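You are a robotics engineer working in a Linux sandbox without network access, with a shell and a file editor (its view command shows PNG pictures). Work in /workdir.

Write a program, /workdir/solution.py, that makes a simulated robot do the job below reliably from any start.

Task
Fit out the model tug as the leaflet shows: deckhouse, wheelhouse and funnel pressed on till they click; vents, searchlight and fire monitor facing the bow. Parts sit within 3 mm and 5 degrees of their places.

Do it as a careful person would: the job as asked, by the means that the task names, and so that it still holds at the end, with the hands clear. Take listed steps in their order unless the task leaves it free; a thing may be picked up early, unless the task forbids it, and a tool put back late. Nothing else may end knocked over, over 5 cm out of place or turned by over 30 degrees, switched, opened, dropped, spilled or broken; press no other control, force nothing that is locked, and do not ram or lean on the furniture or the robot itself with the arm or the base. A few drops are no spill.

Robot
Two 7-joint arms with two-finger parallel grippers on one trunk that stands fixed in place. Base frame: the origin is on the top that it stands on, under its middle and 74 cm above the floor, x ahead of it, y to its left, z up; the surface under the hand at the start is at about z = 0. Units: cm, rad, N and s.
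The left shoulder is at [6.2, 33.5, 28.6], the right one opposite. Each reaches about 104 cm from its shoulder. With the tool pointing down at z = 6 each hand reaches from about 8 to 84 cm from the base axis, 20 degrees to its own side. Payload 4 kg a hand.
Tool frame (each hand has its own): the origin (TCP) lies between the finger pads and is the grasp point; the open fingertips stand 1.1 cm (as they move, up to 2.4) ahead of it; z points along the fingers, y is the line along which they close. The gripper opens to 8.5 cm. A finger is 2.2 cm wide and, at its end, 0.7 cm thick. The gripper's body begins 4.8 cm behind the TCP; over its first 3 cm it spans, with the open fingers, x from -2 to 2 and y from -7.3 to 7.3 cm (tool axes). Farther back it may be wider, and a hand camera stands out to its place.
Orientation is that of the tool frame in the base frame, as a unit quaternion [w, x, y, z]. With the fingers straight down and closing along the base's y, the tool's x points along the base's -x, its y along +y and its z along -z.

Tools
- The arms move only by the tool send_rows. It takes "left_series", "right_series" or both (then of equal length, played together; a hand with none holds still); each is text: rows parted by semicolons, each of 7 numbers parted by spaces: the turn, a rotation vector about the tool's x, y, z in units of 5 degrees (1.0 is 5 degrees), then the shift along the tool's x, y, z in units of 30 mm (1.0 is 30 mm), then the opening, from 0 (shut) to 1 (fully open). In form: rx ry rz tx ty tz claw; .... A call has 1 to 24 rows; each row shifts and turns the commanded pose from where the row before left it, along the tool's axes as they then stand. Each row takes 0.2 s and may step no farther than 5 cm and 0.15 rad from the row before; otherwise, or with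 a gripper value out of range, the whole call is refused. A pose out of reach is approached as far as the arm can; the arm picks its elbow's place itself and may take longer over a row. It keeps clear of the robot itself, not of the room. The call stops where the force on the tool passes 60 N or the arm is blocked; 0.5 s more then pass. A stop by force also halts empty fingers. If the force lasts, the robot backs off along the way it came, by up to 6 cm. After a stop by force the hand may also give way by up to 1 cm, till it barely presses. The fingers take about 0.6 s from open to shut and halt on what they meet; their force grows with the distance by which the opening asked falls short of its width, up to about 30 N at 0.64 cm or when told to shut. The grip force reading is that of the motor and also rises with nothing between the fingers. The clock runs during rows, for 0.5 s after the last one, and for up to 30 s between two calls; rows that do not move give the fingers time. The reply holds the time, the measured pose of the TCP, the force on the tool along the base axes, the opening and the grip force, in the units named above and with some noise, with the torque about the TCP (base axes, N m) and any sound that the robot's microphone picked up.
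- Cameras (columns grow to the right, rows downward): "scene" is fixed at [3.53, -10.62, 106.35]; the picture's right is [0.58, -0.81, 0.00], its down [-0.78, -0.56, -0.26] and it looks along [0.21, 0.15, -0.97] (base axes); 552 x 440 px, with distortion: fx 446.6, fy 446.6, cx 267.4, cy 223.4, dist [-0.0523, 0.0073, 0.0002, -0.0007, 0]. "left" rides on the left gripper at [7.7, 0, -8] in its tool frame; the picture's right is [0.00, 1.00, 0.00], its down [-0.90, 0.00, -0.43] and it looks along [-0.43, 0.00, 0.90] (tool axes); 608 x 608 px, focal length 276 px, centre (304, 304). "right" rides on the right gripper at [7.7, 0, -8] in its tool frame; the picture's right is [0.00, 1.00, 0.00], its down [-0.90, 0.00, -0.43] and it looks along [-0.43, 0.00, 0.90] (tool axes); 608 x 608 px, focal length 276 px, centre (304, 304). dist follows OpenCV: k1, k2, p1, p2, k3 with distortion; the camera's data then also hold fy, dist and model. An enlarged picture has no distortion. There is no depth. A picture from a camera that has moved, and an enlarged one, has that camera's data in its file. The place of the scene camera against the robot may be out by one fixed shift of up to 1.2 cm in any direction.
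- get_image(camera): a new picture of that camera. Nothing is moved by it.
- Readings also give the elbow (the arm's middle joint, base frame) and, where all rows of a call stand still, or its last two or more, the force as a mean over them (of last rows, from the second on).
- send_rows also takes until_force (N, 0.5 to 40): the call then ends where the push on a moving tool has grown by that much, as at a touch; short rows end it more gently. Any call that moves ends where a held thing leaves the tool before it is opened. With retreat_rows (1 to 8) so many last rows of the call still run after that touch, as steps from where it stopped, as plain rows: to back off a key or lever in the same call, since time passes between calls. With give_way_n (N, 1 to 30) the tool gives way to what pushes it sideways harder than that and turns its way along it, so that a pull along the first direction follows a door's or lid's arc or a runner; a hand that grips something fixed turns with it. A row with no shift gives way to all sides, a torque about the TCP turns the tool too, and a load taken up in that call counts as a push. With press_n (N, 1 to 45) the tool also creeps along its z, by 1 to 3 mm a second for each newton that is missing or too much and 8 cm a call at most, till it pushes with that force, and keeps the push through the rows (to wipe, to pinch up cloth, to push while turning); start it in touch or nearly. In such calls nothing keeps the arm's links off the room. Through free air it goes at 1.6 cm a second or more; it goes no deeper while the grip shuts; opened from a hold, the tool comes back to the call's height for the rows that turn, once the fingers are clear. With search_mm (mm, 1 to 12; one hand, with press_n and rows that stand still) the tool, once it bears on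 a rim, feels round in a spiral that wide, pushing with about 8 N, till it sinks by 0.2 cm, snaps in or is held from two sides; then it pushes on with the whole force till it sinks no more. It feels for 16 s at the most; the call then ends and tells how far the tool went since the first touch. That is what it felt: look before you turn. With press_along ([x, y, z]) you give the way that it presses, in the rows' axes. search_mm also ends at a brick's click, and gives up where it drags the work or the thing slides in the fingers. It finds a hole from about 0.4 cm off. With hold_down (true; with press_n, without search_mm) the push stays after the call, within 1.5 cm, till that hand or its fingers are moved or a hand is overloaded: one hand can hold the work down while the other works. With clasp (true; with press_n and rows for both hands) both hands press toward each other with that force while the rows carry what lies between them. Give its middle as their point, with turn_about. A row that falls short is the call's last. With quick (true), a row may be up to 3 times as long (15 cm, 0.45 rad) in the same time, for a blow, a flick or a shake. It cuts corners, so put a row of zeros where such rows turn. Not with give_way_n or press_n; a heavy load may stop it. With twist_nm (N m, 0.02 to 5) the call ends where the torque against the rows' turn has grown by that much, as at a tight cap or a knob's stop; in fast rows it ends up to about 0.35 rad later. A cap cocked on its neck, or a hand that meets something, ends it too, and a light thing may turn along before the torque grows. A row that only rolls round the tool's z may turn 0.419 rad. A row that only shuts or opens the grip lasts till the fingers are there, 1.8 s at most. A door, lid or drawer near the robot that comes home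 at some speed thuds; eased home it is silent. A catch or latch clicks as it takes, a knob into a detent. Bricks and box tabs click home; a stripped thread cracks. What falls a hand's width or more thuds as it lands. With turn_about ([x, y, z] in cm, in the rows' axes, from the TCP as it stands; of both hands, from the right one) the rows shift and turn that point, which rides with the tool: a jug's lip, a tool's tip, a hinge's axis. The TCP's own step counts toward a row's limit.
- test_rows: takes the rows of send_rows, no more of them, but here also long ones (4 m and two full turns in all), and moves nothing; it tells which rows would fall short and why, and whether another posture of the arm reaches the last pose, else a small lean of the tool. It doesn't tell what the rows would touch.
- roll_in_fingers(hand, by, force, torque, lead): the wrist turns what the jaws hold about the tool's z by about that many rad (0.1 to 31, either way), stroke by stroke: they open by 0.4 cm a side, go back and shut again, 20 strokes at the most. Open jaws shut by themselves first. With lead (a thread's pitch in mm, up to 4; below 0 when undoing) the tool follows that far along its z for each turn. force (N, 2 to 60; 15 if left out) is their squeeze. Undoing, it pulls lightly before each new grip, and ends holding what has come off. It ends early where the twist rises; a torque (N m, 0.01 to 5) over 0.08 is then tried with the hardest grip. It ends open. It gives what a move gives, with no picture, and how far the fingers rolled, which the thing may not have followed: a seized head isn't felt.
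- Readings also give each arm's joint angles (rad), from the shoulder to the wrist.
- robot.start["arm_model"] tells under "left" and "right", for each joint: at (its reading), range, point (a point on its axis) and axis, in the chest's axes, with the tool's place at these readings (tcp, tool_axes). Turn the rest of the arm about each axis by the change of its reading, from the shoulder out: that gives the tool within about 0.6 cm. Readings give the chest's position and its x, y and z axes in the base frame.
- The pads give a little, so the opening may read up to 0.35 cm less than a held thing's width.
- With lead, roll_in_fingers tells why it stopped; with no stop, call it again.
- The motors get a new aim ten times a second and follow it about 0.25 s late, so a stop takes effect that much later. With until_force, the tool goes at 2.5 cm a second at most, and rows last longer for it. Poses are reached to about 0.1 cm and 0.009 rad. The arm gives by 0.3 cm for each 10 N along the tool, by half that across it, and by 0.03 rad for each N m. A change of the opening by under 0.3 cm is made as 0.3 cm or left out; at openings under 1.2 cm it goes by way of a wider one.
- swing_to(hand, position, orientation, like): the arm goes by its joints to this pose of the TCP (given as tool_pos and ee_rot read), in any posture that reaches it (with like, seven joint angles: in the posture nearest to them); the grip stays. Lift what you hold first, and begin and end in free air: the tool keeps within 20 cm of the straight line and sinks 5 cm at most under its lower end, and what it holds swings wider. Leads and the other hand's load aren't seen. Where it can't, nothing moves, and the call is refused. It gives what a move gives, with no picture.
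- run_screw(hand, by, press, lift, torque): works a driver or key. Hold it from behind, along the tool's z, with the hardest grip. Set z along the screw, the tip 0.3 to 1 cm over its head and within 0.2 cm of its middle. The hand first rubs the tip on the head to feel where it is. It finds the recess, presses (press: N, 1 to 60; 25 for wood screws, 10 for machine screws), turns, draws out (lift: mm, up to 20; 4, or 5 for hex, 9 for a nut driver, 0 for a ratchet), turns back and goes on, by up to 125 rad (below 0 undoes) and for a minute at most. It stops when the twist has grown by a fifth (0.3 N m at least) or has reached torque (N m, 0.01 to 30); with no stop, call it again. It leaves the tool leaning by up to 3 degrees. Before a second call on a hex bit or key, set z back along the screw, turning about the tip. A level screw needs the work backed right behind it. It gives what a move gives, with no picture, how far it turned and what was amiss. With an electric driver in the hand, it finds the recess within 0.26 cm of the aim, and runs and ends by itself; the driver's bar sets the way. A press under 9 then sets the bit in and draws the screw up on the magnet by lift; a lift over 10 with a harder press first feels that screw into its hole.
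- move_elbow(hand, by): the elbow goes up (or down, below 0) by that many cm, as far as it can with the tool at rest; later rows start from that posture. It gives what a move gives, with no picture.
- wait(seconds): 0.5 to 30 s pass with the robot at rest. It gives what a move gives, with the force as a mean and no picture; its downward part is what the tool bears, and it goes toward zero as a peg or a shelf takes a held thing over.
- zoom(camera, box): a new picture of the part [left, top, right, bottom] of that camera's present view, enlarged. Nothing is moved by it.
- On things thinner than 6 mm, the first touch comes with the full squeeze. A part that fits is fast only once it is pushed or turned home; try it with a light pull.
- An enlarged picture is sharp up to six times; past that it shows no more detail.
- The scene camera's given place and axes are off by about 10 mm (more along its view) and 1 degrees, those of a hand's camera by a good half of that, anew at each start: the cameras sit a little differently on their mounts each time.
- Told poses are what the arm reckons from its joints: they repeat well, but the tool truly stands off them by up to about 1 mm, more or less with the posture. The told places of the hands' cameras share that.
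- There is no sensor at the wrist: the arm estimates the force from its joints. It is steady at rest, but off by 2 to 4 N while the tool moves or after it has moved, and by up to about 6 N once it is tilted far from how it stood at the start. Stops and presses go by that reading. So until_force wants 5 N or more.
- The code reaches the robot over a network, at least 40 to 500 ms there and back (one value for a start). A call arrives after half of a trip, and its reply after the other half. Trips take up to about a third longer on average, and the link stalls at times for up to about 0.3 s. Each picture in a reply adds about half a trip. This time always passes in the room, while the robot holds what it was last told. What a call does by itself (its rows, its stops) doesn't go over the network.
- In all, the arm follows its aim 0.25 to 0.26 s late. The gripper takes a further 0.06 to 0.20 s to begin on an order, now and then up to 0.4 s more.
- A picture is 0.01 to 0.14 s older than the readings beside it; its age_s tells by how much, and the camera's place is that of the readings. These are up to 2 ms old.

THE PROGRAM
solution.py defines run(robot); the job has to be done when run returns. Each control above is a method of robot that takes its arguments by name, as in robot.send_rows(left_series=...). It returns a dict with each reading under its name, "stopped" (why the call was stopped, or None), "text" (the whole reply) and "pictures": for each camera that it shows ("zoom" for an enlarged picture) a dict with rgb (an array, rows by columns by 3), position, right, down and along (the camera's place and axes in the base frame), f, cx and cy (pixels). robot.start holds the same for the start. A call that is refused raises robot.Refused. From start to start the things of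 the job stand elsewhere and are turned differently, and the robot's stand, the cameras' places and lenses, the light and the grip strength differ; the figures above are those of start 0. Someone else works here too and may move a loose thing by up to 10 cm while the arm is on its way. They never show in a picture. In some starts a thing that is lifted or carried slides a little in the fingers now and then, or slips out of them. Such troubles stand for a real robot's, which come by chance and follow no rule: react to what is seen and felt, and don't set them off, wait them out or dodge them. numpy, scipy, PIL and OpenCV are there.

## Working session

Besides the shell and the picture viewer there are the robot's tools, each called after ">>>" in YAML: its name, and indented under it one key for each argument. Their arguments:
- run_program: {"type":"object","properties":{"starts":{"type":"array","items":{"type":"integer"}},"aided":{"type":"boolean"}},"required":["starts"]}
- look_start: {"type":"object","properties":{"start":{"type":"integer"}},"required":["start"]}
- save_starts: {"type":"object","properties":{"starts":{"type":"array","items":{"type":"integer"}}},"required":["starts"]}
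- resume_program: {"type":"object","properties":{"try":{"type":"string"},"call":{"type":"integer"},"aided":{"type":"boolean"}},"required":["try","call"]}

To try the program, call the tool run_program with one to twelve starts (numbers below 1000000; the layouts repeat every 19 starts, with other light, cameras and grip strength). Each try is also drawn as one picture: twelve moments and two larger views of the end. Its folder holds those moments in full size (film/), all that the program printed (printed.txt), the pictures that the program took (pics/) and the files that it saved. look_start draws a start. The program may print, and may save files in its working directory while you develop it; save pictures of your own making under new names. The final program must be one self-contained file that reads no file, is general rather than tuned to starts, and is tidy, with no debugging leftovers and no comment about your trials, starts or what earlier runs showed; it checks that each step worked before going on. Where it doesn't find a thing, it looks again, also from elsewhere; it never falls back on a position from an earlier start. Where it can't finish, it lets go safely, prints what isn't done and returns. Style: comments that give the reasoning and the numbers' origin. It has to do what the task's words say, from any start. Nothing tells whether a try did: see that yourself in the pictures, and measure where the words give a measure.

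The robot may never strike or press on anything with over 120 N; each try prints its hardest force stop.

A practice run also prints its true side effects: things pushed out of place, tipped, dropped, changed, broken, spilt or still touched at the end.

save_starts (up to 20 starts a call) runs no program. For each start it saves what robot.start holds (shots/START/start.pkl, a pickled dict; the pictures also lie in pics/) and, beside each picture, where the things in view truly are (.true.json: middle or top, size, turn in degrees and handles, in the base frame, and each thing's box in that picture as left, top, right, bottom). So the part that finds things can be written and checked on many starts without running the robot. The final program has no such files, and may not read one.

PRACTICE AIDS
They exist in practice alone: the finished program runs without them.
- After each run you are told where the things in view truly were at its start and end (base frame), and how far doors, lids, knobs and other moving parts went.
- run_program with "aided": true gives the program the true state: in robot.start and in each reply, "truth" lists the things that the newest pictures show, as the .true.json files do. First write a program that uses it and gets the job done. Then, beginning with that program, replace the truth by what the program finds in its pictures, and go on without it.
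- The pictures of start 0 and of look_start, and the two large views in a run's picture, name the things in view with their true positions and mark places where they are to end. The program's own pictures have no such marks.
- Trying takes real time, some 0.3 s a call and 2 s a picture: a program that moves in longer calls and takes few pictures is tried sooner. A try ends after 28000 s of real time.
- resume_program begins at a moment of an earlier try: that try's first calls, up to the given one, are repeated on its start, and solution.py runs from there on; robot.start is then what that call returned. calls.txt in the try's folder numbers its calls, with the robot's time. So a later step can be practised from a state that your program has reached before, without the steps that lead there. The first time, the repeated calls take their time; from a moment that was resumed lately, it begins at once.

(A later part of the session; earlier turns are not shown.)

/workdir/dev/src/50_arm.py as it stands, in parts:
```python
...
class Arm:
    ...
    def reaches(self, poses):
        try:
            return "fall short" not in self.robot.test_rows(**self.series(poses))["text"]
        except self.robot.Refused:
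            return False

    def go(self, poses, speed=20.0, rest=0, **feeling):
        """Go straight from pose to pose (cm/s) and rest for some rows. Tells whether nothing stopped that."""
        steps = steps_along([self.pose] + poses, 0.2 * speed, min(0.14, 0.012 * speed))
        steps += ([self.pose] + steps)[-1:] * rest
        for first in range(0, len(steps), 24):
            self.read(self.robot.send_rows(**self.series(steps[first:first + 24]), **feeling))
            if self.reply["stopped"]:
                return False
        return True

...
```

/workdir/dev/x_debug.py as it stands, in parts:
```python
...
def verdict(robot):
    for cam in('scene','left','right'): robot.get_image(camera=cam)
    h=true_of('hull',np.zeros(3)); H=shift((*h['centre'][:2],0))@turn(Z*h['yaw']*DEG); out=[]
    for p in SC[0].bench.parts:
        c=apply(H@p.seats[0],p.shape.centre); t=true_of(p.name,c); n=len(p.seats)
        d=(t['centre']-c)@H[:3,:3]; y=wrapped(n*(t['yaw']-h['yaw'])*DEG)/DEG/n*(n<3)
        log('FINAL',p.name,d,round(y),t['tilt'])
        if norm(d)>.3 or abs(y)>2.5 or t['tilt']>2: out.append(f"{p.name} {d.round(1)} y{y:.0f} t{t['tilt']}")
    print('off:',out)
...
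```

```bash
cd /workdir/dev; wc -l src/*; cat src/80_job*
```

```text
   267 src/10_geometry.py
   180 src/20_models.py
    58 src/25_robot.py
   175 src/30_view.py
   246 src/40_search.py
   211 src/50_arm.py
   163 src/55_kit.py
   385 src/60_plan.py
   266 src/70_scout.py
   392 src/80_job.py
  2343 total
# ---------------------------------------------------------------- handling a part

ON_PEG = 0.4  # a part that stays this far over its seat stands on top of a peg: they are 0.6 to 0.85 cm tall
OVER_PEGS = 1.0


class Transfer:
    """One move: a part is taken, and then fitted or set down."""

    def __init__(self, scout, move):
        self.scout, self.bench, self.move = scout, scout.bench, move
        self.arm, self.part, self.grip = move.arm, move.part, move.grip

    def carry_out(self):
        origin, target = self.part.pose, self.move.target
        seat = inv(self.bench.hull.pose) @ target
        try:
            origin = self.take()
            if self.move.final and norm((origin - target)[:3, 3]) < 0.25 and origin[2, 2] > 0.999:
                self.turn_on_peg(seat)
                return
            self.go_to(shift(LIFT * Z) @ self.carried(), 5)
            self.check_grip(self.look())
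            if self.move.final:
                self.fit_on(seat)
            elif self.move.taker:
                self.pass_on()
            else:
                self.set_down(origin)
        except Exception:
            self.part.failures.append(origin @ self.move.grip.tool)
            if self.holds():
                self.put_back(origin)
            raise

    def take(self):
        """Close the fingers on the part, after a last look. Gives the pose in which it lay."""
        arm, part, grip = self.arm, self.part, self.grip
        back = standoff(part, grip)
        ready = backed(part.pose @ grip.tool, back)
        wide, narrow = (round(min(grip.width + spare, FULLY_OPEN), 1) for spare in (3, self.move.spare))
        arm.opening = wide if gap(gripper(wide), ready, self.bench.things(part)) > 0.3 else narrow  # wide fingers hide less
        self.scout.travel(arm, ready)
        view = arm.look(part.surroundings(0.5))
        self.bench.stage([view], part)
        pose = settle_level(part.shape, [view], part.pose, 0.2, 1.5 * DEG, [0.35, 0.2, 0.1])
        evidence = support(part.shape, [view], pose)
        if evidence.shown < 0.3:
            pose = part.pose
        elif evidence.outline < 0.4:  # colours do not tell here, in the hand's shadow
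            raise Setback(f"the {part.name} does not lie as it did")
        part.pose, tool = pose, pose @ grip.tool
        arm.opening = narrow
        arm.go([backed(tool, back - 0.5)], rest=2)
        if arm.go([backed(tool, 0.3)], 2.5, until_force=8):
            arm.go([tool], 2.5, 1, until_force=8)
        if arm.distance(tool) < 0.25:
            arm.trim(tool, 0.07)
            arm.grip(0)
        if abs(arm.width - grip.width) > 0.4:
            self.let_go(self.move.spare)
            raise Setback(f"the fingers did not get hold of the {part.name}")
        # The closing fingers centre the part; across them it stays where it was.
        self.grip = grip._replace(tool=grip.tool @ shift((inv(tool) @ arm.pose)[:3, 3] * (1, 0, 1)))
        return pose

    def holds(self):
        return self.arm.opening == 0 and self.arm.width > 0.12

    def carried(self):
        return self.arm.pose @ inv(self.grip.tool)

    def check_hold(self):
        if not self.holds():
            self.part.lose(self.arm.pose[:3, 3])
            raise Setback(f"the {self.part.name} slipped out of the fingers")

    def go_to(self, pose, speed):
        """Move the part straight to a pose."""
        done = self.arm.go([pose @ self.grip.tool], speed, 1)
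        self.check_hold()
        if not done:
            raise Setback(f"the {self.part.name} was stopped on its way")

    def carry_to(self, pose, floor):
        """Move the part over everything to a pose."""
        ways = routes(self.arm, self.arm.pose, pose @ self.grip.tool, self.bench.skyline(floor, self.part),
                      load_points(self.part, self.grip))
        try:
            if not self.arm.follow(ways, 14):
                raise Setback(f"the {self.arm.side} arm finds no way with the {self.part.name}")
        finally:
            self.check_hold()

    def look(self, *more_points):
        """A view of the part in the fingers, and of the 2 cm below it into which it may have slid."""
        self.part.pose = self.carried()
        points = self.part.surroundings(0.5)
        return self.arm.look(np.vstack([points, points - 2 * Z, *more_points]))

    def check_grip(self, view):
        """See whether the part has slid between the pads, and if so where it is now.

        One view tells little about distance. So a small shift is taken for an error of the grip,
        which is sideways, and a larger one for a slide, which goes down unless the view is against that.
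        """
        part, tool = self.part, view.hand[1]
        self.bench.stage([view], part)
        expected, pinch = tool @ inv(self.grip.tool), apply(tool, (fingertip(self.grip.width) - 0.6) * Z)
        across = tool[:3, 1]
        ways = np.array([unit(np.cross(across, Z)), across, -Z])

        def slid(x):  # sideways, across the pads and down; lean across the pads, pitch between them, roll about its own axis
            return shift(x[:3] @ ways) @ about(pinch, turn(x[3:5] @ ways[:2])) @ expected @ turn(Z * x[5])

        def merit(x):  # the share of the outline seen; less for a big change, and none where the pads could not be holding it
            held = pinched(apply(inv(tool) @ slid(x), part.body.cloud), 0, fingertip(self.grip.width))
            if norm(x[2:]) > 0.01 and (len(held) == 0 or np.ptp(held) < self.arm.width - 0.2):
                return 0
            return support(part.shape, [view], slid(x)).outline - 0.03 * norm(x[:3]) - 0.2 * abs(x[4])

        def best_fit(starts, spread):
            fits = [start + fit([(part.shape, view)], lambda x: [inv(view.camera) @ slid(start + x)], spread,
                                [0.3, 0.2, 0.1, 0.06]) for start in starts]
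            return max((merit(x), tuple(x)) for x in fits)

        still, sliding = np.zeros((1, 6)), [0.01, 0.05, 0.4, 2 * DEG, 6 * DEG, 8 * DEG if part.rolls else 1e-4]
        outline, x = best_fit(still, [0.1, 0.1, 1e-3, 1e-4, 1e-4, 1e-4])
        shifted = abs(x[0]) > 0.12
        if shifted or outline < max(0.62, best_fit(still, sliding)[0] - 0.12):
            rolls = (0, -0.35, 0.35) if part.rolls else [0]
            found = best_fit(grid([0], [0], (0, 0.4, 0.8), [0], (0, -0.2, 0.2), rolls), sliding)
            if found[0] < 0.6:
                starts = grid((0, -0.5, 0.5), [0], np.arange(0, 2.6, 0.5), [0], (0, -0.25, 0.25), [0])
                found = max(found, best_fit(starts, [0.2, *sliding[1:]]))
            if found[0] > outline + (-0.07 if shifted and found[1][2] > 0.1 else 0.08):
                print(f"The {part.name} has slid in the fingers.")
                outline, x = found
        if outline < 0.36:
            raise Setback(f"the {part.name} is not in the fingers as it should be")
        part.pose, self.grip = slid(x), self.grip._replace(tool=inv(slid(x)) @ tool)

    def let_go(self, spare):
        self.arm.grip(max(self.grip.width, self.arm.width * self.holds()) + spare)
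        self.arm.go([backed(self.arm.pose, standoff(self.part, self.grip))], 4)

    def lay(self, target):
        """Lower the part until it touches, and leave it there."""
        for force in (5, 8):  # an early stop may be no more than an error of the force
            if (self.carried() - target)[2, 3] > 0.3:
                self.arm.go([shift(height * Z) @ target @ self.grip.tool for height in (1, -0.4)], 1, until_force=force)
        self.let_go(SET_FREE)
        self.part.pose = target

    def set_down(self, origin):
        """Leave the part as planned or, if it has slid too far for that, on the side on which it lay."""
        ups = self.move.target[2, :3], origin[2, :3]
        first = leaving_place(self.bench, self.move._replace(grip=self.grip), ups)
        self.carry_to(shift(2 * Z) @ first, LIFT)
        self.check_grip(self.look())
        target = leaving_place(self.bench, self.move._replace(grip=self.grip, target=first), ups)
        if unlikeness(first, target) > 0.3:
            self.carry_to(shift(2 * Z) @ target, LIFT)
        self.lay(target)

    def hold_still(self):
        self.bench.waiting_hand = Thing("hand", gripper(round(self.grip.width, 1)), self.arm.pose)

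    def pass_on(self):
        """Hold the part out, and have the other hand take it."""
        self.carry_to(self.move.target @ self.move.grip.tool @ inv(self.grip.tool), LIFT)
        self.check_grip(self.look())
        self.hold_still()
        try:
            TakeOver(self, plan_take_over(self.bench, self.move.taker, self.part)).carry_out()
        finally:
            self.bench.waiting_hand.pose = None

    def put_back(self, origin):
        """Leave the part where it came from, or failing that on whatever is beneath it."""
        if not has_way_out(self.arm, self.part, self.grip, origin):
            # It has turned in the fingers: they go back to where they were.
            origin = origin @ self.move.grip.tool @ inv(self.grip.tool)
        try:
            self.go_to(shift(LIFT * Z) @ self.carried(), 5)
            self.carry_to(shift(LIFT * Z) @ origin, LIFT)
            self.lay(origin)
        finally:
            if self.holds():
                self.lay(shift(-self.carried()[2, 3] * Z) @ self.carried())

    def take_aim(self, seat):
        """Look at the part and its seat together, so that the camera's errors cancel. Gives the seat's pose."""
        bench = self.bench
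        target = bench.hull.pose @ seat
        view = self.look(apply(target, self.part.shape.corners), target[:3, 3] + box(3.5, 3.5, 0))
        self.check_grip(view)
        if not self.scout.see_ship([view], target[:3, 3]):
            raise ShipMoved("the ship is not where it was")
        return bench.hull.pose @ seat

    def fit_on(self, seat):
        arm, part, bench = self.arm, self.part, self.bench
        floor, clicks = bench.ship_top() + 1, arm.clicks
        hover = shift((floor - seat[2, 3]) * Z)  # over all of the ship, in case that has been moved
        for _ in range(2):
            self.carry_to(hover @ bench.hull.pose @ seat, floor)
            target = self.take_aim(seat)
            self.go_to(shift(self.leeway(target) + (OVER_PEGS + 0.3) * Z) @ target, 4)
            target = self.take_aim(seat)
            if self.thread(target):
                break
            self.go_to(shift((floor - self.carried()[2, 3]) * Z) @ self.carried(), 4)
        else:
            raise ShipMoved(f"the {part.name} does not find its pegs")
        if part.clicks:
            self.press_till_click(clicks)
        self.leave_aboard(seat)
        if part.clicks and arm.clicks == clicks:  # the pads slid along it: push on its top instead
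            arm.grip(0)
            clear = arm.pose
            arm.go([target @ self.grip.tool], 1.5, until_force=6)
            self.press_till_click(clicks)
            arm.go([clear], 4)
        if part.clicks and arm.clicks == clicks:
            part.flaw = "was not heard to click"

    def turn_on_peg(self, seat):
        """A part that sits on its peg but faces the wrong way need not come off."""
        spin = turn_between(self.part.pose, self.move.target)[2]
        self.arm.go([about(self.part.pose[:3, 3], turn(Z * spin)) @ self.arm.pose], 4, 1)
        self.leave_aboard(seat)

    def leave_aboard(self, seat):
        part = self.part
        part.pose, part.aboard = self.bench.hull.pose @ seat, seat
        opened = gripper(round(self.grip.width + LET_GO, 1))
        cramped = gap(opened, part.pose @ self.grip.tool, self.bench.things(part)) < 0
        self.let_go(0.75 * LET_GO if cramped else LET_GO)

    def leeway(self, target):
        """The step aside that keeps part and hand farthest from their neighbours on the way down to the pegs."""
        others, hand = self.bench.things(self.part), gripper(round(self.grip.width, 1))
        if gap(hand, target @ self.grip.tool, others) < 0 or not self.arm.has_room(target @ self.grip.tool):
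            raise Setback(f"the {self.part.name} cannot be fitted as the fingers hold it now")

        def room(aside):
            pose = shift(aside + 1.5 * Z) @ target
            return gap(hand, pose @ self.grip.tool, others, gap(self.part.body, pose, others, 0.4))

        return max(0.25 * grid((0, -1, 1), (0, -1, 1), [0]) @ target[:3, :3].T, key=room)

    def thread(self, target):
        """Lower the part onto its pegs. Tells whether it went on."""
        arm, home = self.arm, target @ self.grip.tool
        arm.trim(shift(OVER_PEGS * Z) @ home, 0.04)
        arm.go([shift(-0.3 * Z) @ home], 0.6, until_force=6)
        self.check_hold()
        arm.press_down(10, 5)  # the pegs' cones draw it in
        if (arm.pose - home)[2, 3] > ON_PEG:
            arm.press_down(10, 2, search_mm=3)
        self.check_hold()
        return (arm.pose - home)[2, 3] < ON_PEG

    def press_till_click(self, clicks):
        """Push fits take up to 24 N, and the force is told to within 6 N."""
        for force in (30, 40):
            if self.arm.clicks == clicks:
                self.arm.press_down(force, 10)


class TakeOver(Transfer):
    """A move that begins in the other hand."""

    def __init__(self, giver, move):
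        super().__init__(giver.scout, move)
        self.giver = giver

    def take(self):
        try:
            super().take()
        except Exception:
            self.arm.go([backed(self.arm.pose, 4)], 8)
            self.scout.park(self.arm)
            raise
        self.giver.let_go(SET_FREE)
        self.giver.arm.go([backed(self.giver.arm.pose, 6)], 8)
        self.hold_still()
        self.scout.use(self.arm)
        self.bench.waiting_hand.pose = None
        return self.move.target  # it has no other place to be put back in


# ---------------------------------------------------------------- the job

MOST_TURN = 3 * DEG  # of the 5 degrees allowed: two views tell a turn to within 2
MOST_MOVES = 16  # for one part: four at the most if all goes well
MOST_ROUNDS = 4  # of setting parts right, since that may in turn disturb a neighbour


def inspect(scout, part):
    """Look at a fitted part. One that is not well within 3 mm and 5 degrees of its place counts as loose again."""
    views, bench = scout.visit_ship(part), scout.bench
    seated, ways = bench.hull.pose @ part.aboard, len(part.seats)

    def settled(spin):
        return settle(part.shape, views, seated @ turn(Z * spin), [0.1, 0.1, 0.3, DEG, DEG, 6 * DEG], [0.4, 0.2, 0.1, 0.06])

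    bench.stage(views, part)
    spins = np.arange(0, 2 * np.pi / ways, 20 * DEG) if part.rolls else [0]  # on one peg it may face any way
    spin = turn_between(seated, likeliest(part.shape, views, map(settled, spins))[0])[2]
    pose = settled(wrapped(ways * spin) / ways)
    off, turned_by = apply(pose, part.shape.centre) - part.centre, turn_between(seated, pose)
    if ways > 2:  # round
        turned_by[2] = 0
    if not convincing(support(part.shape, views, pose), 0.4) or norm(off - 0.1 * Z) > 0.25 or norm(turned_by) > MOST_TURN:
        if part.clicks:  # a pull on it would lift the ship
            part.flaw = "does not sit right"
        else:
            print(f"The {part.name} needs setting right.")
            part.pose, part.aboard = pose, None


def next_move(scout, part):
    """A move that brings a part on, by either arm; else one that gets it away from its neighbours."""
    bench = scout.bench
    scout.locate(part)
    for other in bench.parts:
        if other.pose is None:
            scout.locate(other)
    for arm, other_arm in itertools.permutations(sorted(scout.arms, key=lambda arm: norm(arm.shoulder - part.centre))):
        if move := plan(bench, scout.use(arm), other_arm, part):
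            return move
    gaps = {other: norm(other.centre - part.centre) - other.shape.radius - part.shape.radius
            for other in bench.loose() if other is not part}
    for other in sorted((other for other in gaps if gaps[other] < 5), key=gaps.get) + [part]:
        scout.locate(other)
        if move := plan_aside(bench, scout.active, other, [other.pose[2, :3]]):
            return move
    raise Setback(f"there is no way to take the {part.name}")


def persist(robot, done, step, tries):
    """Repeat a step until it is done."""
    for _ in range(tries):
        if not done():
            try:
                step()
            except (Setback, robot.Refused) as setback:
                print(f"Setback: {setback}.")
    if not done():
        raise Setback("too many tries")


def fit_out(robot, scout):
    def advance():
        try:
            Transfer(scout, next_move(scout, part)).carry_out()
        except ShipMoved:
            scout.find_ship()
            raise
        if part.aboard is not None:
            inspect(scout, part)

    scout.unfold()
    for arm in scout.arms:
        persist(robot, lambda: arm in scout.calibrated, lambda: scout.get_bearings(arm), 3)
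    parts = scout.bench.parts
    for _ in range(MOST_ROUNDS):
        for part in parts:
            persist(robot, lambda: part.aboard is not None, advance, MOST_MOVES)
        # What only stands on its pegs may have been brushed since. The parts on the roof vouch for the roof.
        for part in parts:
            if not part.clicks and part.name != "roof":
                inspect(scout, part)
        if scout.bench.fitted() == parts:
            return


def run(robot):
    scout = Scout(robot)
    try:
        fit_out(robot, scout)
    except Exception as error:  # whatever it was, the part in hand has been put down
        print(f"Stopped: {error}.")
    try:
        scout.use(None)
    except (Setback, robot.Refused) as setback:
        print(f"The hand is not parked: {setback}.")
    undone = [f"the {part.name} {part.flaw or 'is not in its place'}" for part in scout.bench.parts
              if part.flaw or part.aboard is None]
    print(f"Not done: {'; '.join(undone)}." if undone else "The tug is fitted out.")
```

```bash
cd /workdir; awk '$2>440 && $2<720 {printf "%s:%s:%s ", $1,$2,$4}' runs/034_start407/calls.txt | sed 's/send_rows/S/g; s/test_rows/T/g; s/zoom/Z/g; s/get_image/G/g' ; echo; ls runs/034_start407/pics/*.png | xargs -n1 basename | sort -n | awk -F_ '{print $1}' | uniq | wc -l; ls runs/034_start407/pics/*.png | xargs -n1 basename | sort -n | sed -n '380,470p' | tr '\n' ' '; cat runs/034_start407/pics/200_*.json | head -c 900
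```

```text
330:440.3:S 331:442.3:S 332:443.9:S 333:444.1:T 334:446.4:S 335:448.3:S 336:448.6:Z 337:448.9:T 338:450.5:S 339:452.2:S 340:452.4:Z 341:453.7:T 342:455.4:S 343:457.1:S 344:458.8:S 345:459.0:Z 346:459.3:Z 347:459.5:Z 348:459.8:Z 349:460.1:Z 350:460.6:T 351:462.3:S 352:463.9:S 353:464.1:Z 354:464.4:Z 355:464.7:Z 356:464.9:Z 357:465.2:Z 358:468.4:T 359:468.7:T 360:468.9:T 361:471.6:S 362:474.1:S 363:475.6:S 364:475.8:Z 365:477.2:S 366:478.5:S 367:479.6:S 368:481.0:S 369:482.2:S 370:483.5:S 371:484.8:S 372:486.5:S 373:488.1:S 374:488.4:Z 375:488.7:T 376:490.8:S 377:493.3:S 378:495.8:S 379:497.1:S 380:497.3:T 381:500.2:S 382:501.2:move_elbow 383:503.5:S 384:505.0:move_elbow 385:505.1:Z 386:505.4:Z 387:505.6:Z 388:505.9:Z 389:506.2:Z 390:506.5:Z 391:507.2:T 392:508.9:S 393:509.8:move_elbow 394:511.5:S 395:512.5:move_elbow 396:512.7:Z 397:513.0:Z 398:513.3:Z 399:513.5:Z 400:518.9:T 401:520.6:S 402:521.5:move_elbow 403:522.6:S 404:523.6:move_elbow 405:523.8:Z 406:524.1:Z 407:524.3:Z 408:524.6:Z 409:525.0:T 410:526.7:S 411:527.7:move_elbow 412:529.4:S 413:530.4:move_elbow 414:530.5:Z 415:530.8:Z 416:531.0:Z 417:531.3:Z 418:539.1:T 419:540.8:S 420:541.8:move_elbow 421:541.9:Z 422:542.2:Z 423:542.5:Z 424:542.8:Z 425:543.1:Z 426:543.3:Z 427:543.8:T 428:545.5:S 429:546.5:move_elbow 430:548.3:S 431:549.2:move_elbow 432:549.4:Z 433:549.7:Z 434:550.0:Z 435:550.3:Z 436:555.5:T 437:557.1:S 438:558.1:move_elbow 439:559.6:S 440:560.6:move_elbow 441:560.8:Z 442:561.1:Z 443:561.5:Z 444:561.7:Z 445:562.1:T 446:563.8:S 447:564.8:move_elbow 448:566.5:S 449:567.4:move_elbow 450:567.6:Z 451:567.9:Z 452:568.1:Z 453:568.4:Z 454:576.4:T 455:578.1:S 456:579.1:move_elbow 457:580.8:S 458:582.3:S 459:582.4:Z 460:582.7:Z 461:583.0:Z 462:583.2:Z 463:583.6:T 464:585.3:S 465:587.0:S 466:587.1:Z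 467:587.4:Z 468:587.7:Z 469:588.0:Z 470:592.5:T 471:594.2:S 472:595.8:S 473:597.5:S 474:598.5:move_elbow 475:598.6:Z 476:598.9:Z 477:599.2:Z 478:599.4:Z 479:599.9:T 480:601.6:S 481:602.6:move_elbow 482:604.3:S 483:605.2:move_elbow 484:605.4:Z 485:605.7:Z 486:606.0:Z 487:606.2:Z 488:613.9:T 489:615.4:S 490:616.4:move_elbow 491:616.5:Z 492:616.8:Z 493:617.1:Z 494:617.3:Z 495:617.7:T 496:619.4:S 497:620.4:move_elbow 498:622.1:S 499:623.1:move_elbow 500:623.2:Z 501:623.6:Z 502:623.9:Z 503:624.2:Z 504:628.5:T 505:630.2:S 506:631.7:S 507:631.9:Z 508:632.1:Z 509:632.4:Z 510:632.7:Z 511:633.0:Z 512:633.2:Z 513:633.5:Z 514:633.8:Z 515:634.1:Z 516:634.9:T 517:636.6:S 518:638.3:S 519:638.4:Z 520:638.7:Z 521:639.0:Z 522:639.3:Z 523:639.6:Z 524:639.8:Z 525:640.1:Z 526:640.4:Z 527:640.6:Z 528:645.0:T 529:647.3:S 530:649.8:S 531:651.7:S 532:651.9:T 533:654.4:S 534:656.9:S 535:658.3:S 536:658.5:Z 537:658.7:Z 538:659.0:Z 539:659.2:Z 540:659.7:T 541:661.4:S 542:663.1:S 543:663.3:Z 544:663.5:Z 545:663.8:Z 546:664.0:Z 547:667.9:T 548:669.6:S 549:671.3:S 550:671.5:Z 551:671.7:Z 552:672.0:Z 553:672.2:Z 554:672.5:Z 555:672.7:Z 556:673.0:Z 557:673.2:Z 558:673.5:Z 559:674.3:T 560:676.0:S 561:677.6:S 562:677.8:Z 563:678.0:Z 564:678.3:Z 565:678.6:Z 566:678.9:Z 567:679.2:Z 568:679.4:Z 569:679.7:Z 570:680.0:Z 571:684.3:T 572:686.8:S 573:689.3:S 574:691.8:S 575:692.9:S 576:693.1:T 577:695.6:S 578:697.9:S 579:698.1:Z 580:698.4:Z 581:698.6:Z 582:698.9:Z 583:699.3:T 584:701.0:S 585:702.7:S 586:702.8:Z 587:703.1:Z 588:703.4:Z 589:703.6:Z 590:707.2:T 591:709.0:S 592:710.6:S 593:710.8:Z 594:711.1:Z 595:711.4:Z 596:711.6:Z 597:711.9:Z 598:712.1:Z 599:712.4:Z 600:712.7:Z 601:712.9:Z 602:713.6:T 603:715.4:S 604:717.0:S 605:717.2:Z 606:717.5:Z 607:717.7:Z 608:718.0:Z 609:718.3:Z 610:718.6:Z 611:718.8:Z 612:719.1:Z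 613:719.4:Z 
2366
892_zoom.png 893_zoom.png 894_zoom.png 905_zoom.png 906_zoom.png 907_zoom.png 908_zoom.png 912_zoom.png 913_zoom.png 914_zoom.png 915_zoom.png 919_zoom.png 920_zoom.png 921_zoom.png 922_zoom.png 923_zoom.png 924_zoom.png 925_zoom.png 926_zoom.png 927_zoom.png 931_zoom.png 932_zoom.png 933_zoom.png 935_zoom.png 936_zoom.png 937_zoom.png 938_zoom.png 939_zoom.png 940_zoom.png 949_zoom.png 950_zoom.png 951_zoom.png 952_zoom.png 956_zoom.png 957_zoom.png 958_zoom.png 959_zoom.png 963_zoom.png 964_zoom.png 965_zoom.png 966_zoom.png 971_zoom.png 972_zoom.png 973_zoom.png 974_zoom.png 975_zoom.png 976_zoom.png 985_zoom.png 986_zoom.png 987_zoom.png 988_zoom.png 989_zoom.png 990_zoom.png 994_zoom.png 995_zoom.png 996_zoom.png 997_zoom.png 998_zoom.png 999_zoom.png 1003_zoom.png 1004_zoom.png 1005_zoom.png 1006_zoom.png 1010_zoom.png 1011_zoom.png 1012_zoom.png 1013_zoom.png 1016_zoom.png 1017_zoom.png 1018_zoom.png 1019_zoom.png 1020_zoom.png 1024_zoom.png 1025_zoom.png 1026_zoom.png 1027_zoom.png 1028_zoom.png 1044_zoom.png 1045_zoom.png 1046_zoom.png 1047_zoom.png 1048_zoom.png 1052_zoom.png 1053_zoom.png 1054_zoom.png 1055_zoom.png 1056_zoom.png 1060_zoom.png 1061_zoom.png 1062_zoom.png 1063_zoom.png cat: 'runs/034_start407/pics/200_*.json': No such file or directory
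```

```bash
cd /workdir/dev; cat src/70_scout*
```

```text
# ---------------------------------------------------------------- getting about and looking

# Where the camera stands (x, y for the left hand) and which way it lies from the fingers while
# it surveys its half of the table. Four headings let the camera's own errors be told apart.
STATIONS = [(32, 37, 90), (40, 22, 0), (32, 14, -90), (22, 22, -170)]
PARK = (31, 47, 90)
LOOSE = [0.25] * 3 + [6 * DEG] * 3  # the spread of a loose part's pose after the search
WAIST = 1.8  # about the height of a loose part's middle
FROM_AFAR = 0.27  # the share of its outline that makes a part worth a closer look


class ShipMoved(Setback):
    """A step did not work, and the ship may not be where it is thought to be."""


class Scout:
    """Moves the hands over the bench, and keeps what is known of it up to date."""

    def __init__(self, robot):
        self.bench = Bench()
        self.arms = [Arm(robot, "right"), Arm(robot, "left")]
        self.active = None  # the arm that is not parked
        self.calibrated = []  # the arms whose cameras are known
        self.surveys = Counter()

    @staticmethod
    def station(arm, x, y, way, height):
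        return upright_tool((x, y * arm.sign, height), way * DEG * arm.sign) @ shift(-MOUNT[0, 3] * X)

    def unfold(self):
        """A shelf hangs over the far side of the table: both wrists come out from under it before they rise."""
        for arm in self.arms:
            arm.raise_elbow()
            arm.go([shift((31 - arm.pose[0, 3], 26 * arm.sign - arm.pose[1, 3], 0)) @ arm.pose])
        for arm in self.arms:
            arm.swing(self.station(arm, *PARK, 32))

    @staticmethod
    def above(arm, spot):
        """An upright pose as nearly over a spot as the arm has room for, with the camera outward."""
        outward = (spot - arm.shoulder)[:2]
        over = np.clip(arm.shoulder[:2] + unit(outward) * max(norm(outward), 22), (20, RIGHT_WALL + 19), (44, 55))
        return upright_tool((*over, 22), np.arctan2(outward[1], outward[0]))

    def travel(self, arm, end):
        """Take an empty hand to a pose, with its wrist the right way round."""
        if arm.bent_backwards():  # with the hand nearly in line with the forearm, it takes only a small swing to mend that
            spot = (48, 33 * arm.sign, 24)
            self.cross_over(arm, about(spot, turn(-Y * 28 * DEG)) @ upright_tool(spot, np.pi / 2))
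            arm.swing(arm.pose)
        self.cross_over(arm, end)

    def cross_over(self, arm, end):
        """Take an empty hand over everything to a pose."""
        skyline, hand = self.bench.skyline(EMPTY_FLOOR), gripper(FULLY_OPEN).cloud
        ways = list(routes(arm, arm.pose, end, skyline, hand))
        if not ways:  # a hand that leans towards a wall has to rise and come upright first
            arm.go([upright_tool(self.above(arm, arm.pose[:3, 3])[:3, 3], heading(arm.pose))], 10)
            ways = list(routes(arm, arm.pose, end, skyline, hand))
        if not ways:
            raise Setback(f"the {arm.side} arm finds no way")
        if not arm.follow(ways, 22):
            # The wrist has wound itself up. A swing may sink by 5 cm, so it is made high up.
            arm.go([shift(max(27 - arm.pose[2, 3], 0) * Z) @ arm.pose])
            arm.swing(shift(max(27 - end[2, 3], 0) * Z) @ end)
            if not arm.follow([[arm.pose, end]], 22):
                raise Setback(f"the {arm.side} arm falls short")

    def park(self, arm):
        self.travel(arm, self.station(arm, *PARK, 32))

    def use(self, arm):
        """Only one arm is over the table's middle at a time."""
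        if self.active not in (arm, None):
            self.park(self.active)
        self.active = arm
        return arm

    def arms_for(self, spot):
        """The arms, the nearer one first."""
        return sorted(self.arms, key=lambda arm: norm(arm.shoulder - spot) - 12 * (arm is self.active))

    def survey(self, arm):
        """Four views of an arm's half of the table. When they have to be taken again, it is from other places."""
        arm.opening, views, again = FULLY_OPEN, [], self.surveys[arm] % 3
        self.surveys[arm] += 1
        for x, y, way in STATIONS:
            self.travel(self.use(arm), self.station(arm, x - 1.5 * again, y, way + 10 * again, 36 - 1.5 * again))
            views.append(arm.look(box((8, 55), sorted((-16 * arm.sign, 55 * arm.sign)), 0), 16))
        return views

    def overlook(self, spot, *regions):
        """Two views of each region (points and the detail wanted), from above a spot to its left and right."""
        arm = self.use(self.arms_for(spot)[0])
        poses = [self.above(arm, spot) @ shift(aside * Y) for aside in (-8, 8)]
        arm.opening, skyline, views = FULLY_OPEN, self.bench.skyline(EMPTY_FLOOR), []
        for pose in sorted(poses, key=arm.distance):
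            cloud = apply(pose, gripper(FULLY_OPEN).cloud)
            self.travel(arm, shift(np.clip((skyline[Bench.cells(cloud)] - cloud[:, 2]).max(), 0, 4.5) * Z) @ pose)
            views.append([arm.look(*region) for region in regions])
        return list(zip(*views))

    # ------------------------------------------------------------ the big things

    def find_upright(self, thing, views, spot):
        self.bench.stage(views, thing, *self.bench.parts)
        poses = [settle_level(thing.shape, views, pose, 0.5, 2 * DEG, [0.8, 0.5, 0.3])
                 for pose in search_upright(thing.shape, views, np.array(spot))]
        thing.pose = max(poses, key=lambda pose: sum(support(thing.shape, views, pose)[1:3]))

    def circle_ship(self, arm):
        """Three near views of the whole hull."""
        hull, views = self.bench.hull, []
        over = hull.pose[:3, 3] + max(20, self.bench.ship_top() + 4) * Z
        for way in (-140, -20, 100):
            self.travel(arm, upright_tool(over, way * DEG * arm.sign) @ shift(-2.5 * X))
            views.append(arm.look(apply(hull.pose, hull.shape.corners)))
        return views

    def get_bearings(self, arm):
        """Find how this hand's camera sits, the big things, and the parts on its side."""
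        bench, views = self.bench, self.survey(arm)
        board, middle = bench.boards[arm.side], np.array([32, 28 * arm.sign, WAIST])

        # The board's plain outline is caught from afar, though the views disagree by up to 3 cm at first.
        def trial(pose):
            error, (pose,) = calibrate(views, [(board.shape, pose)], np.eye(4), [2.5, 2, 1.5, 1, 0.6, 0.3])
            return support(board.shape, views, pose).outline, error

        guesses = [search_upright(board.shape, [view], middle)[0] for view in views]
        arm.mount_error = trial(max(guesses, key=lambda pose: trial(pose)[0]))[1]
        for thing, spot in ((bench.hull, (28, 0, 0)), (board, middle), (bench.leaflet, (58, 0, 0)), (bench.basket, (42, 58, 0))):
            if (thing.pose is None or thing is bench.hull) and spot[1] * arm.sign >= 0:
                self.find_upright(thing, views, spot)
        near = self.circle_ship(arm)
        bench.stage(views, *bench.things())
        arm.mount_error, (bench.hull.pose, board.pose) = calibrate(
            views + near, [(bench.hull.shape, bench.hull.pose), (board.shape, board.pose)], arm.mount_error,
            [0.8, 0.5, 0.3, 0.2, 0.15])
        if not all(convincing(support(bench.hull.shape, some, bench.hull.pose), 0.4) for some in (views, near[-1:])):
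            raise Setback("the hull is not made out")
        self.calibrated.append(arm)
        self.find_parts(views, middle, 26, [part for part in bench.parts if part.pose is None and part.side == arm.side])

    def see_ship(self, views, spot):
        """Make the ship's pose exact near a spot. Tells whether the views show it about where it was."""
        bench = self.bench
        members = [(bench.hull.shape, np.eye(4))] + [(part.shape, part.aboard) for part in bench.fitted()]
        before, pivot = bench.hull.pose, apply(inv(bench.hull.pose), spot)

        def place(x):
            return [inv(view.camera) @ nudged(before, x, pivot) @ aboard for view in views for _, aboard in members]

        def attempt(swing):
            pose = nudged(before, fit([(shape, view) for view in views for shape, _ in members], place,
                                      [0.2, 0.2, 1e-3, 1e-4, 1e-4, swing], [0.4, 0.25, 0.12, 0.07], 900), pivot)
            evidence = [support(shape, views, pose @ aboard) for shape, aboard in members]
            weights = [each.shown * shape.radius + 1e-6 for each, (shape, _) in zip(evidence, members)]
            return np.average([each.outline for each in evidence], weights=weights), pose

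        # A close view tells the heading less well than the survey did, so that is kept unless the view is against it.
        bench.stage(views)
        kept, swung = attempt(1e-5), attempt(DEG)
        outline, pose = swung if swung[0] > kept[0] + 0.08 else kept
        if outline > 0.4:
            bench.move_ship(pose)
        return outline > 0.4

    def find_ship(self):
        """Find the ship anew. Only views of all of it from several sides tell bow from stern."""
        bench, hull, views = self.bench, self.bench.hull, self.survey(self.active)
        self.find_upright(hull, views, hull.centre)
        bench.move_ship(hull.pose)
        views += self.circle_ship(self.active)
        bench.stage(views)
        bench.move_ship(settle_level(hull.shape, views, hull.pose, 0.3, DEG, [0.5, 0.3, 0.2, 0.15]))

    def visit_ship(self, part):
        """Two views of a fitted part, with the ship's pose made sure."""
        (views,) = self.overlook(part.centre, (part.surroundings(2.5), 0))
        if not self.see_ship(views, part.centre):
            self.find_ship()
            (views,) = self.overlook(part.centre, (part.surroundings(2.5), 0))
            self.see_ship(views, part.centre)
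        return views

    # ------------------------------------------------------------ the parts

    def find_part(self, part, views, spots, outline, masked=False):
        """Look for a part near some spots, with or without what lies beneath masked out."""
        ground = self.bench.beneath(spots[0])
        self.bench.stage(views, part, *(thing for thing, _ in ground if not masked))
        poses = [*search(part.shape, views, spots, ground, 6), *([] if part.pose is None else [part.pose])]
        self.bench.stage(views, part)
        poses = np.array([settle(part.shape, views, pose, LOOSE, [0.3, 0.2, 0.12]) for pose in poses])
        pose, evidence = likeliest(part.shape, views, poses[over_ground(part.shape, poses, ground) > -0.25])
        part.pose = self.at_rest(part, views, pose) if convincing(evidence, outline) else None

    def at_rest(self, part, views, pose):
        """The pose made more exact by knowing that the part lies on something level."""
        centre = apply(pose, part.shape.centre)
        if angle(pose[:3, 2], Z) < (6 if part.rolls else 2.5) * DEG:
            pose = about(centre, tip_onto(pose[:3, 2], Z)) @ pose
        lowest = apply(pose, part.shape.corners)[:, 2].min()
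        level = min([0, *(level for _, level in self.bench.beneath(centre))], key=lambda level: abs(level - lowest))
        if abs(level - lowest) < 0.35:
            pose = shift((level - lowest) * Z) @ pose
        return settle_level(part.shape, views, pose, 0.2, 3 * DEG, [0.2, 0.1])

    def find_parts(self, views, middle, reach, parts):
        """Look for parts all over a region: the conspicuous ones first, so that they mislead no other search."""
        for count, outline, masked in ((7, 0.38, True), (14, FROM_AFAR, False)):
            for part in sorted(parts, key=lambda part: -len(part.shape.skin)):
                if part.pose is None:
                    self.bench.stage(views, *(thing for thing, _ in self.bench.beneath(middle) if not masked))
                    self.find_part(part, views, likely_spots(part.shape, views, middle, reach, count), outline, masked)

    def check_neighbours(self, part, views):
        """Make sure that the things round a part are still in their places."""
        bench = self.bench
        for thing in [bench.hull, *bench.boards.values(), *(other for other in bench.loose() if other is not part)]:
            bench.stage(views)
            evidence = support(thing.shape, views, settle_level(thing.shape, views, thing.pose, 0.1, DEG, [0.3, 0.2]))
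            if evidence.shown < 0.5 or convincing(evidence, FROM_AFAR):
                continue
            if thing is bench.hull:
                self.find_ship()
            elif thing in bench.parts:
                thing.lose(thing.centre)
            else:
                self.find_upright(thing, views, thing.centre)

    def confirm(self, part):
        """Look closely at where a part is thought to be. Tells whether it is there."""
        spot = part.centre
        close, wide = self.overlook(spot, (part.surroundings(3), 0), (spot + box(15, 15, 0), 18))
        self.check_neighbours(part, wide)
        self.find_part(part, close, [spot], 0.45)
        if part.pose is None:
            part.lose(spot if part.lost_at is None else part.lost_at)
            self.find_parts(wide, np.append(spot[:2], WAIST), 13, [part])
            return False
        part.lost_at = None
        return True

    def hiding_places(self, part):
        """The middles of the regions to search for a part, nearest first to where it was lost or should have been."""
        spot = self.bench.boards[part.side].centre if part.lost_at is None else part.lost_at
        on_deck = apply(self.bench.hull.pose, np.array([(-8, 0, DECK + 1), (8, 0, DECK + 1), (0, 0, UPPER_DECK + 1)]))
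        middles = [np.append(spot[:2], WAIST), *on_deck, *grid((20, 42), range(-44, 45, 22), [WAIST])]
        return sorted(middles, key=lambda middle: norm((middle - spot)[:2]))

    def locate(self, part):
        """Make sure of a loose part's pose, and search for it if it is not where it was."""
        def confirmed():  # a look that fails may turn the part up near by, which takes a second one
            return any(part.pose is not None and self.confirm(part) for _ in range(2))

        if confirmed():
            return
        for middle in self.hiding_places(part):
            part.pose = None
            self.find_parts(*self.overlook(middle, (middle + box(17, 17, 0), 25)), middle, 15, [part])
            if confirmed():
                return
        part.pose = None
        raise Setback(f"the {part.name} is nowhere to be seen")
```

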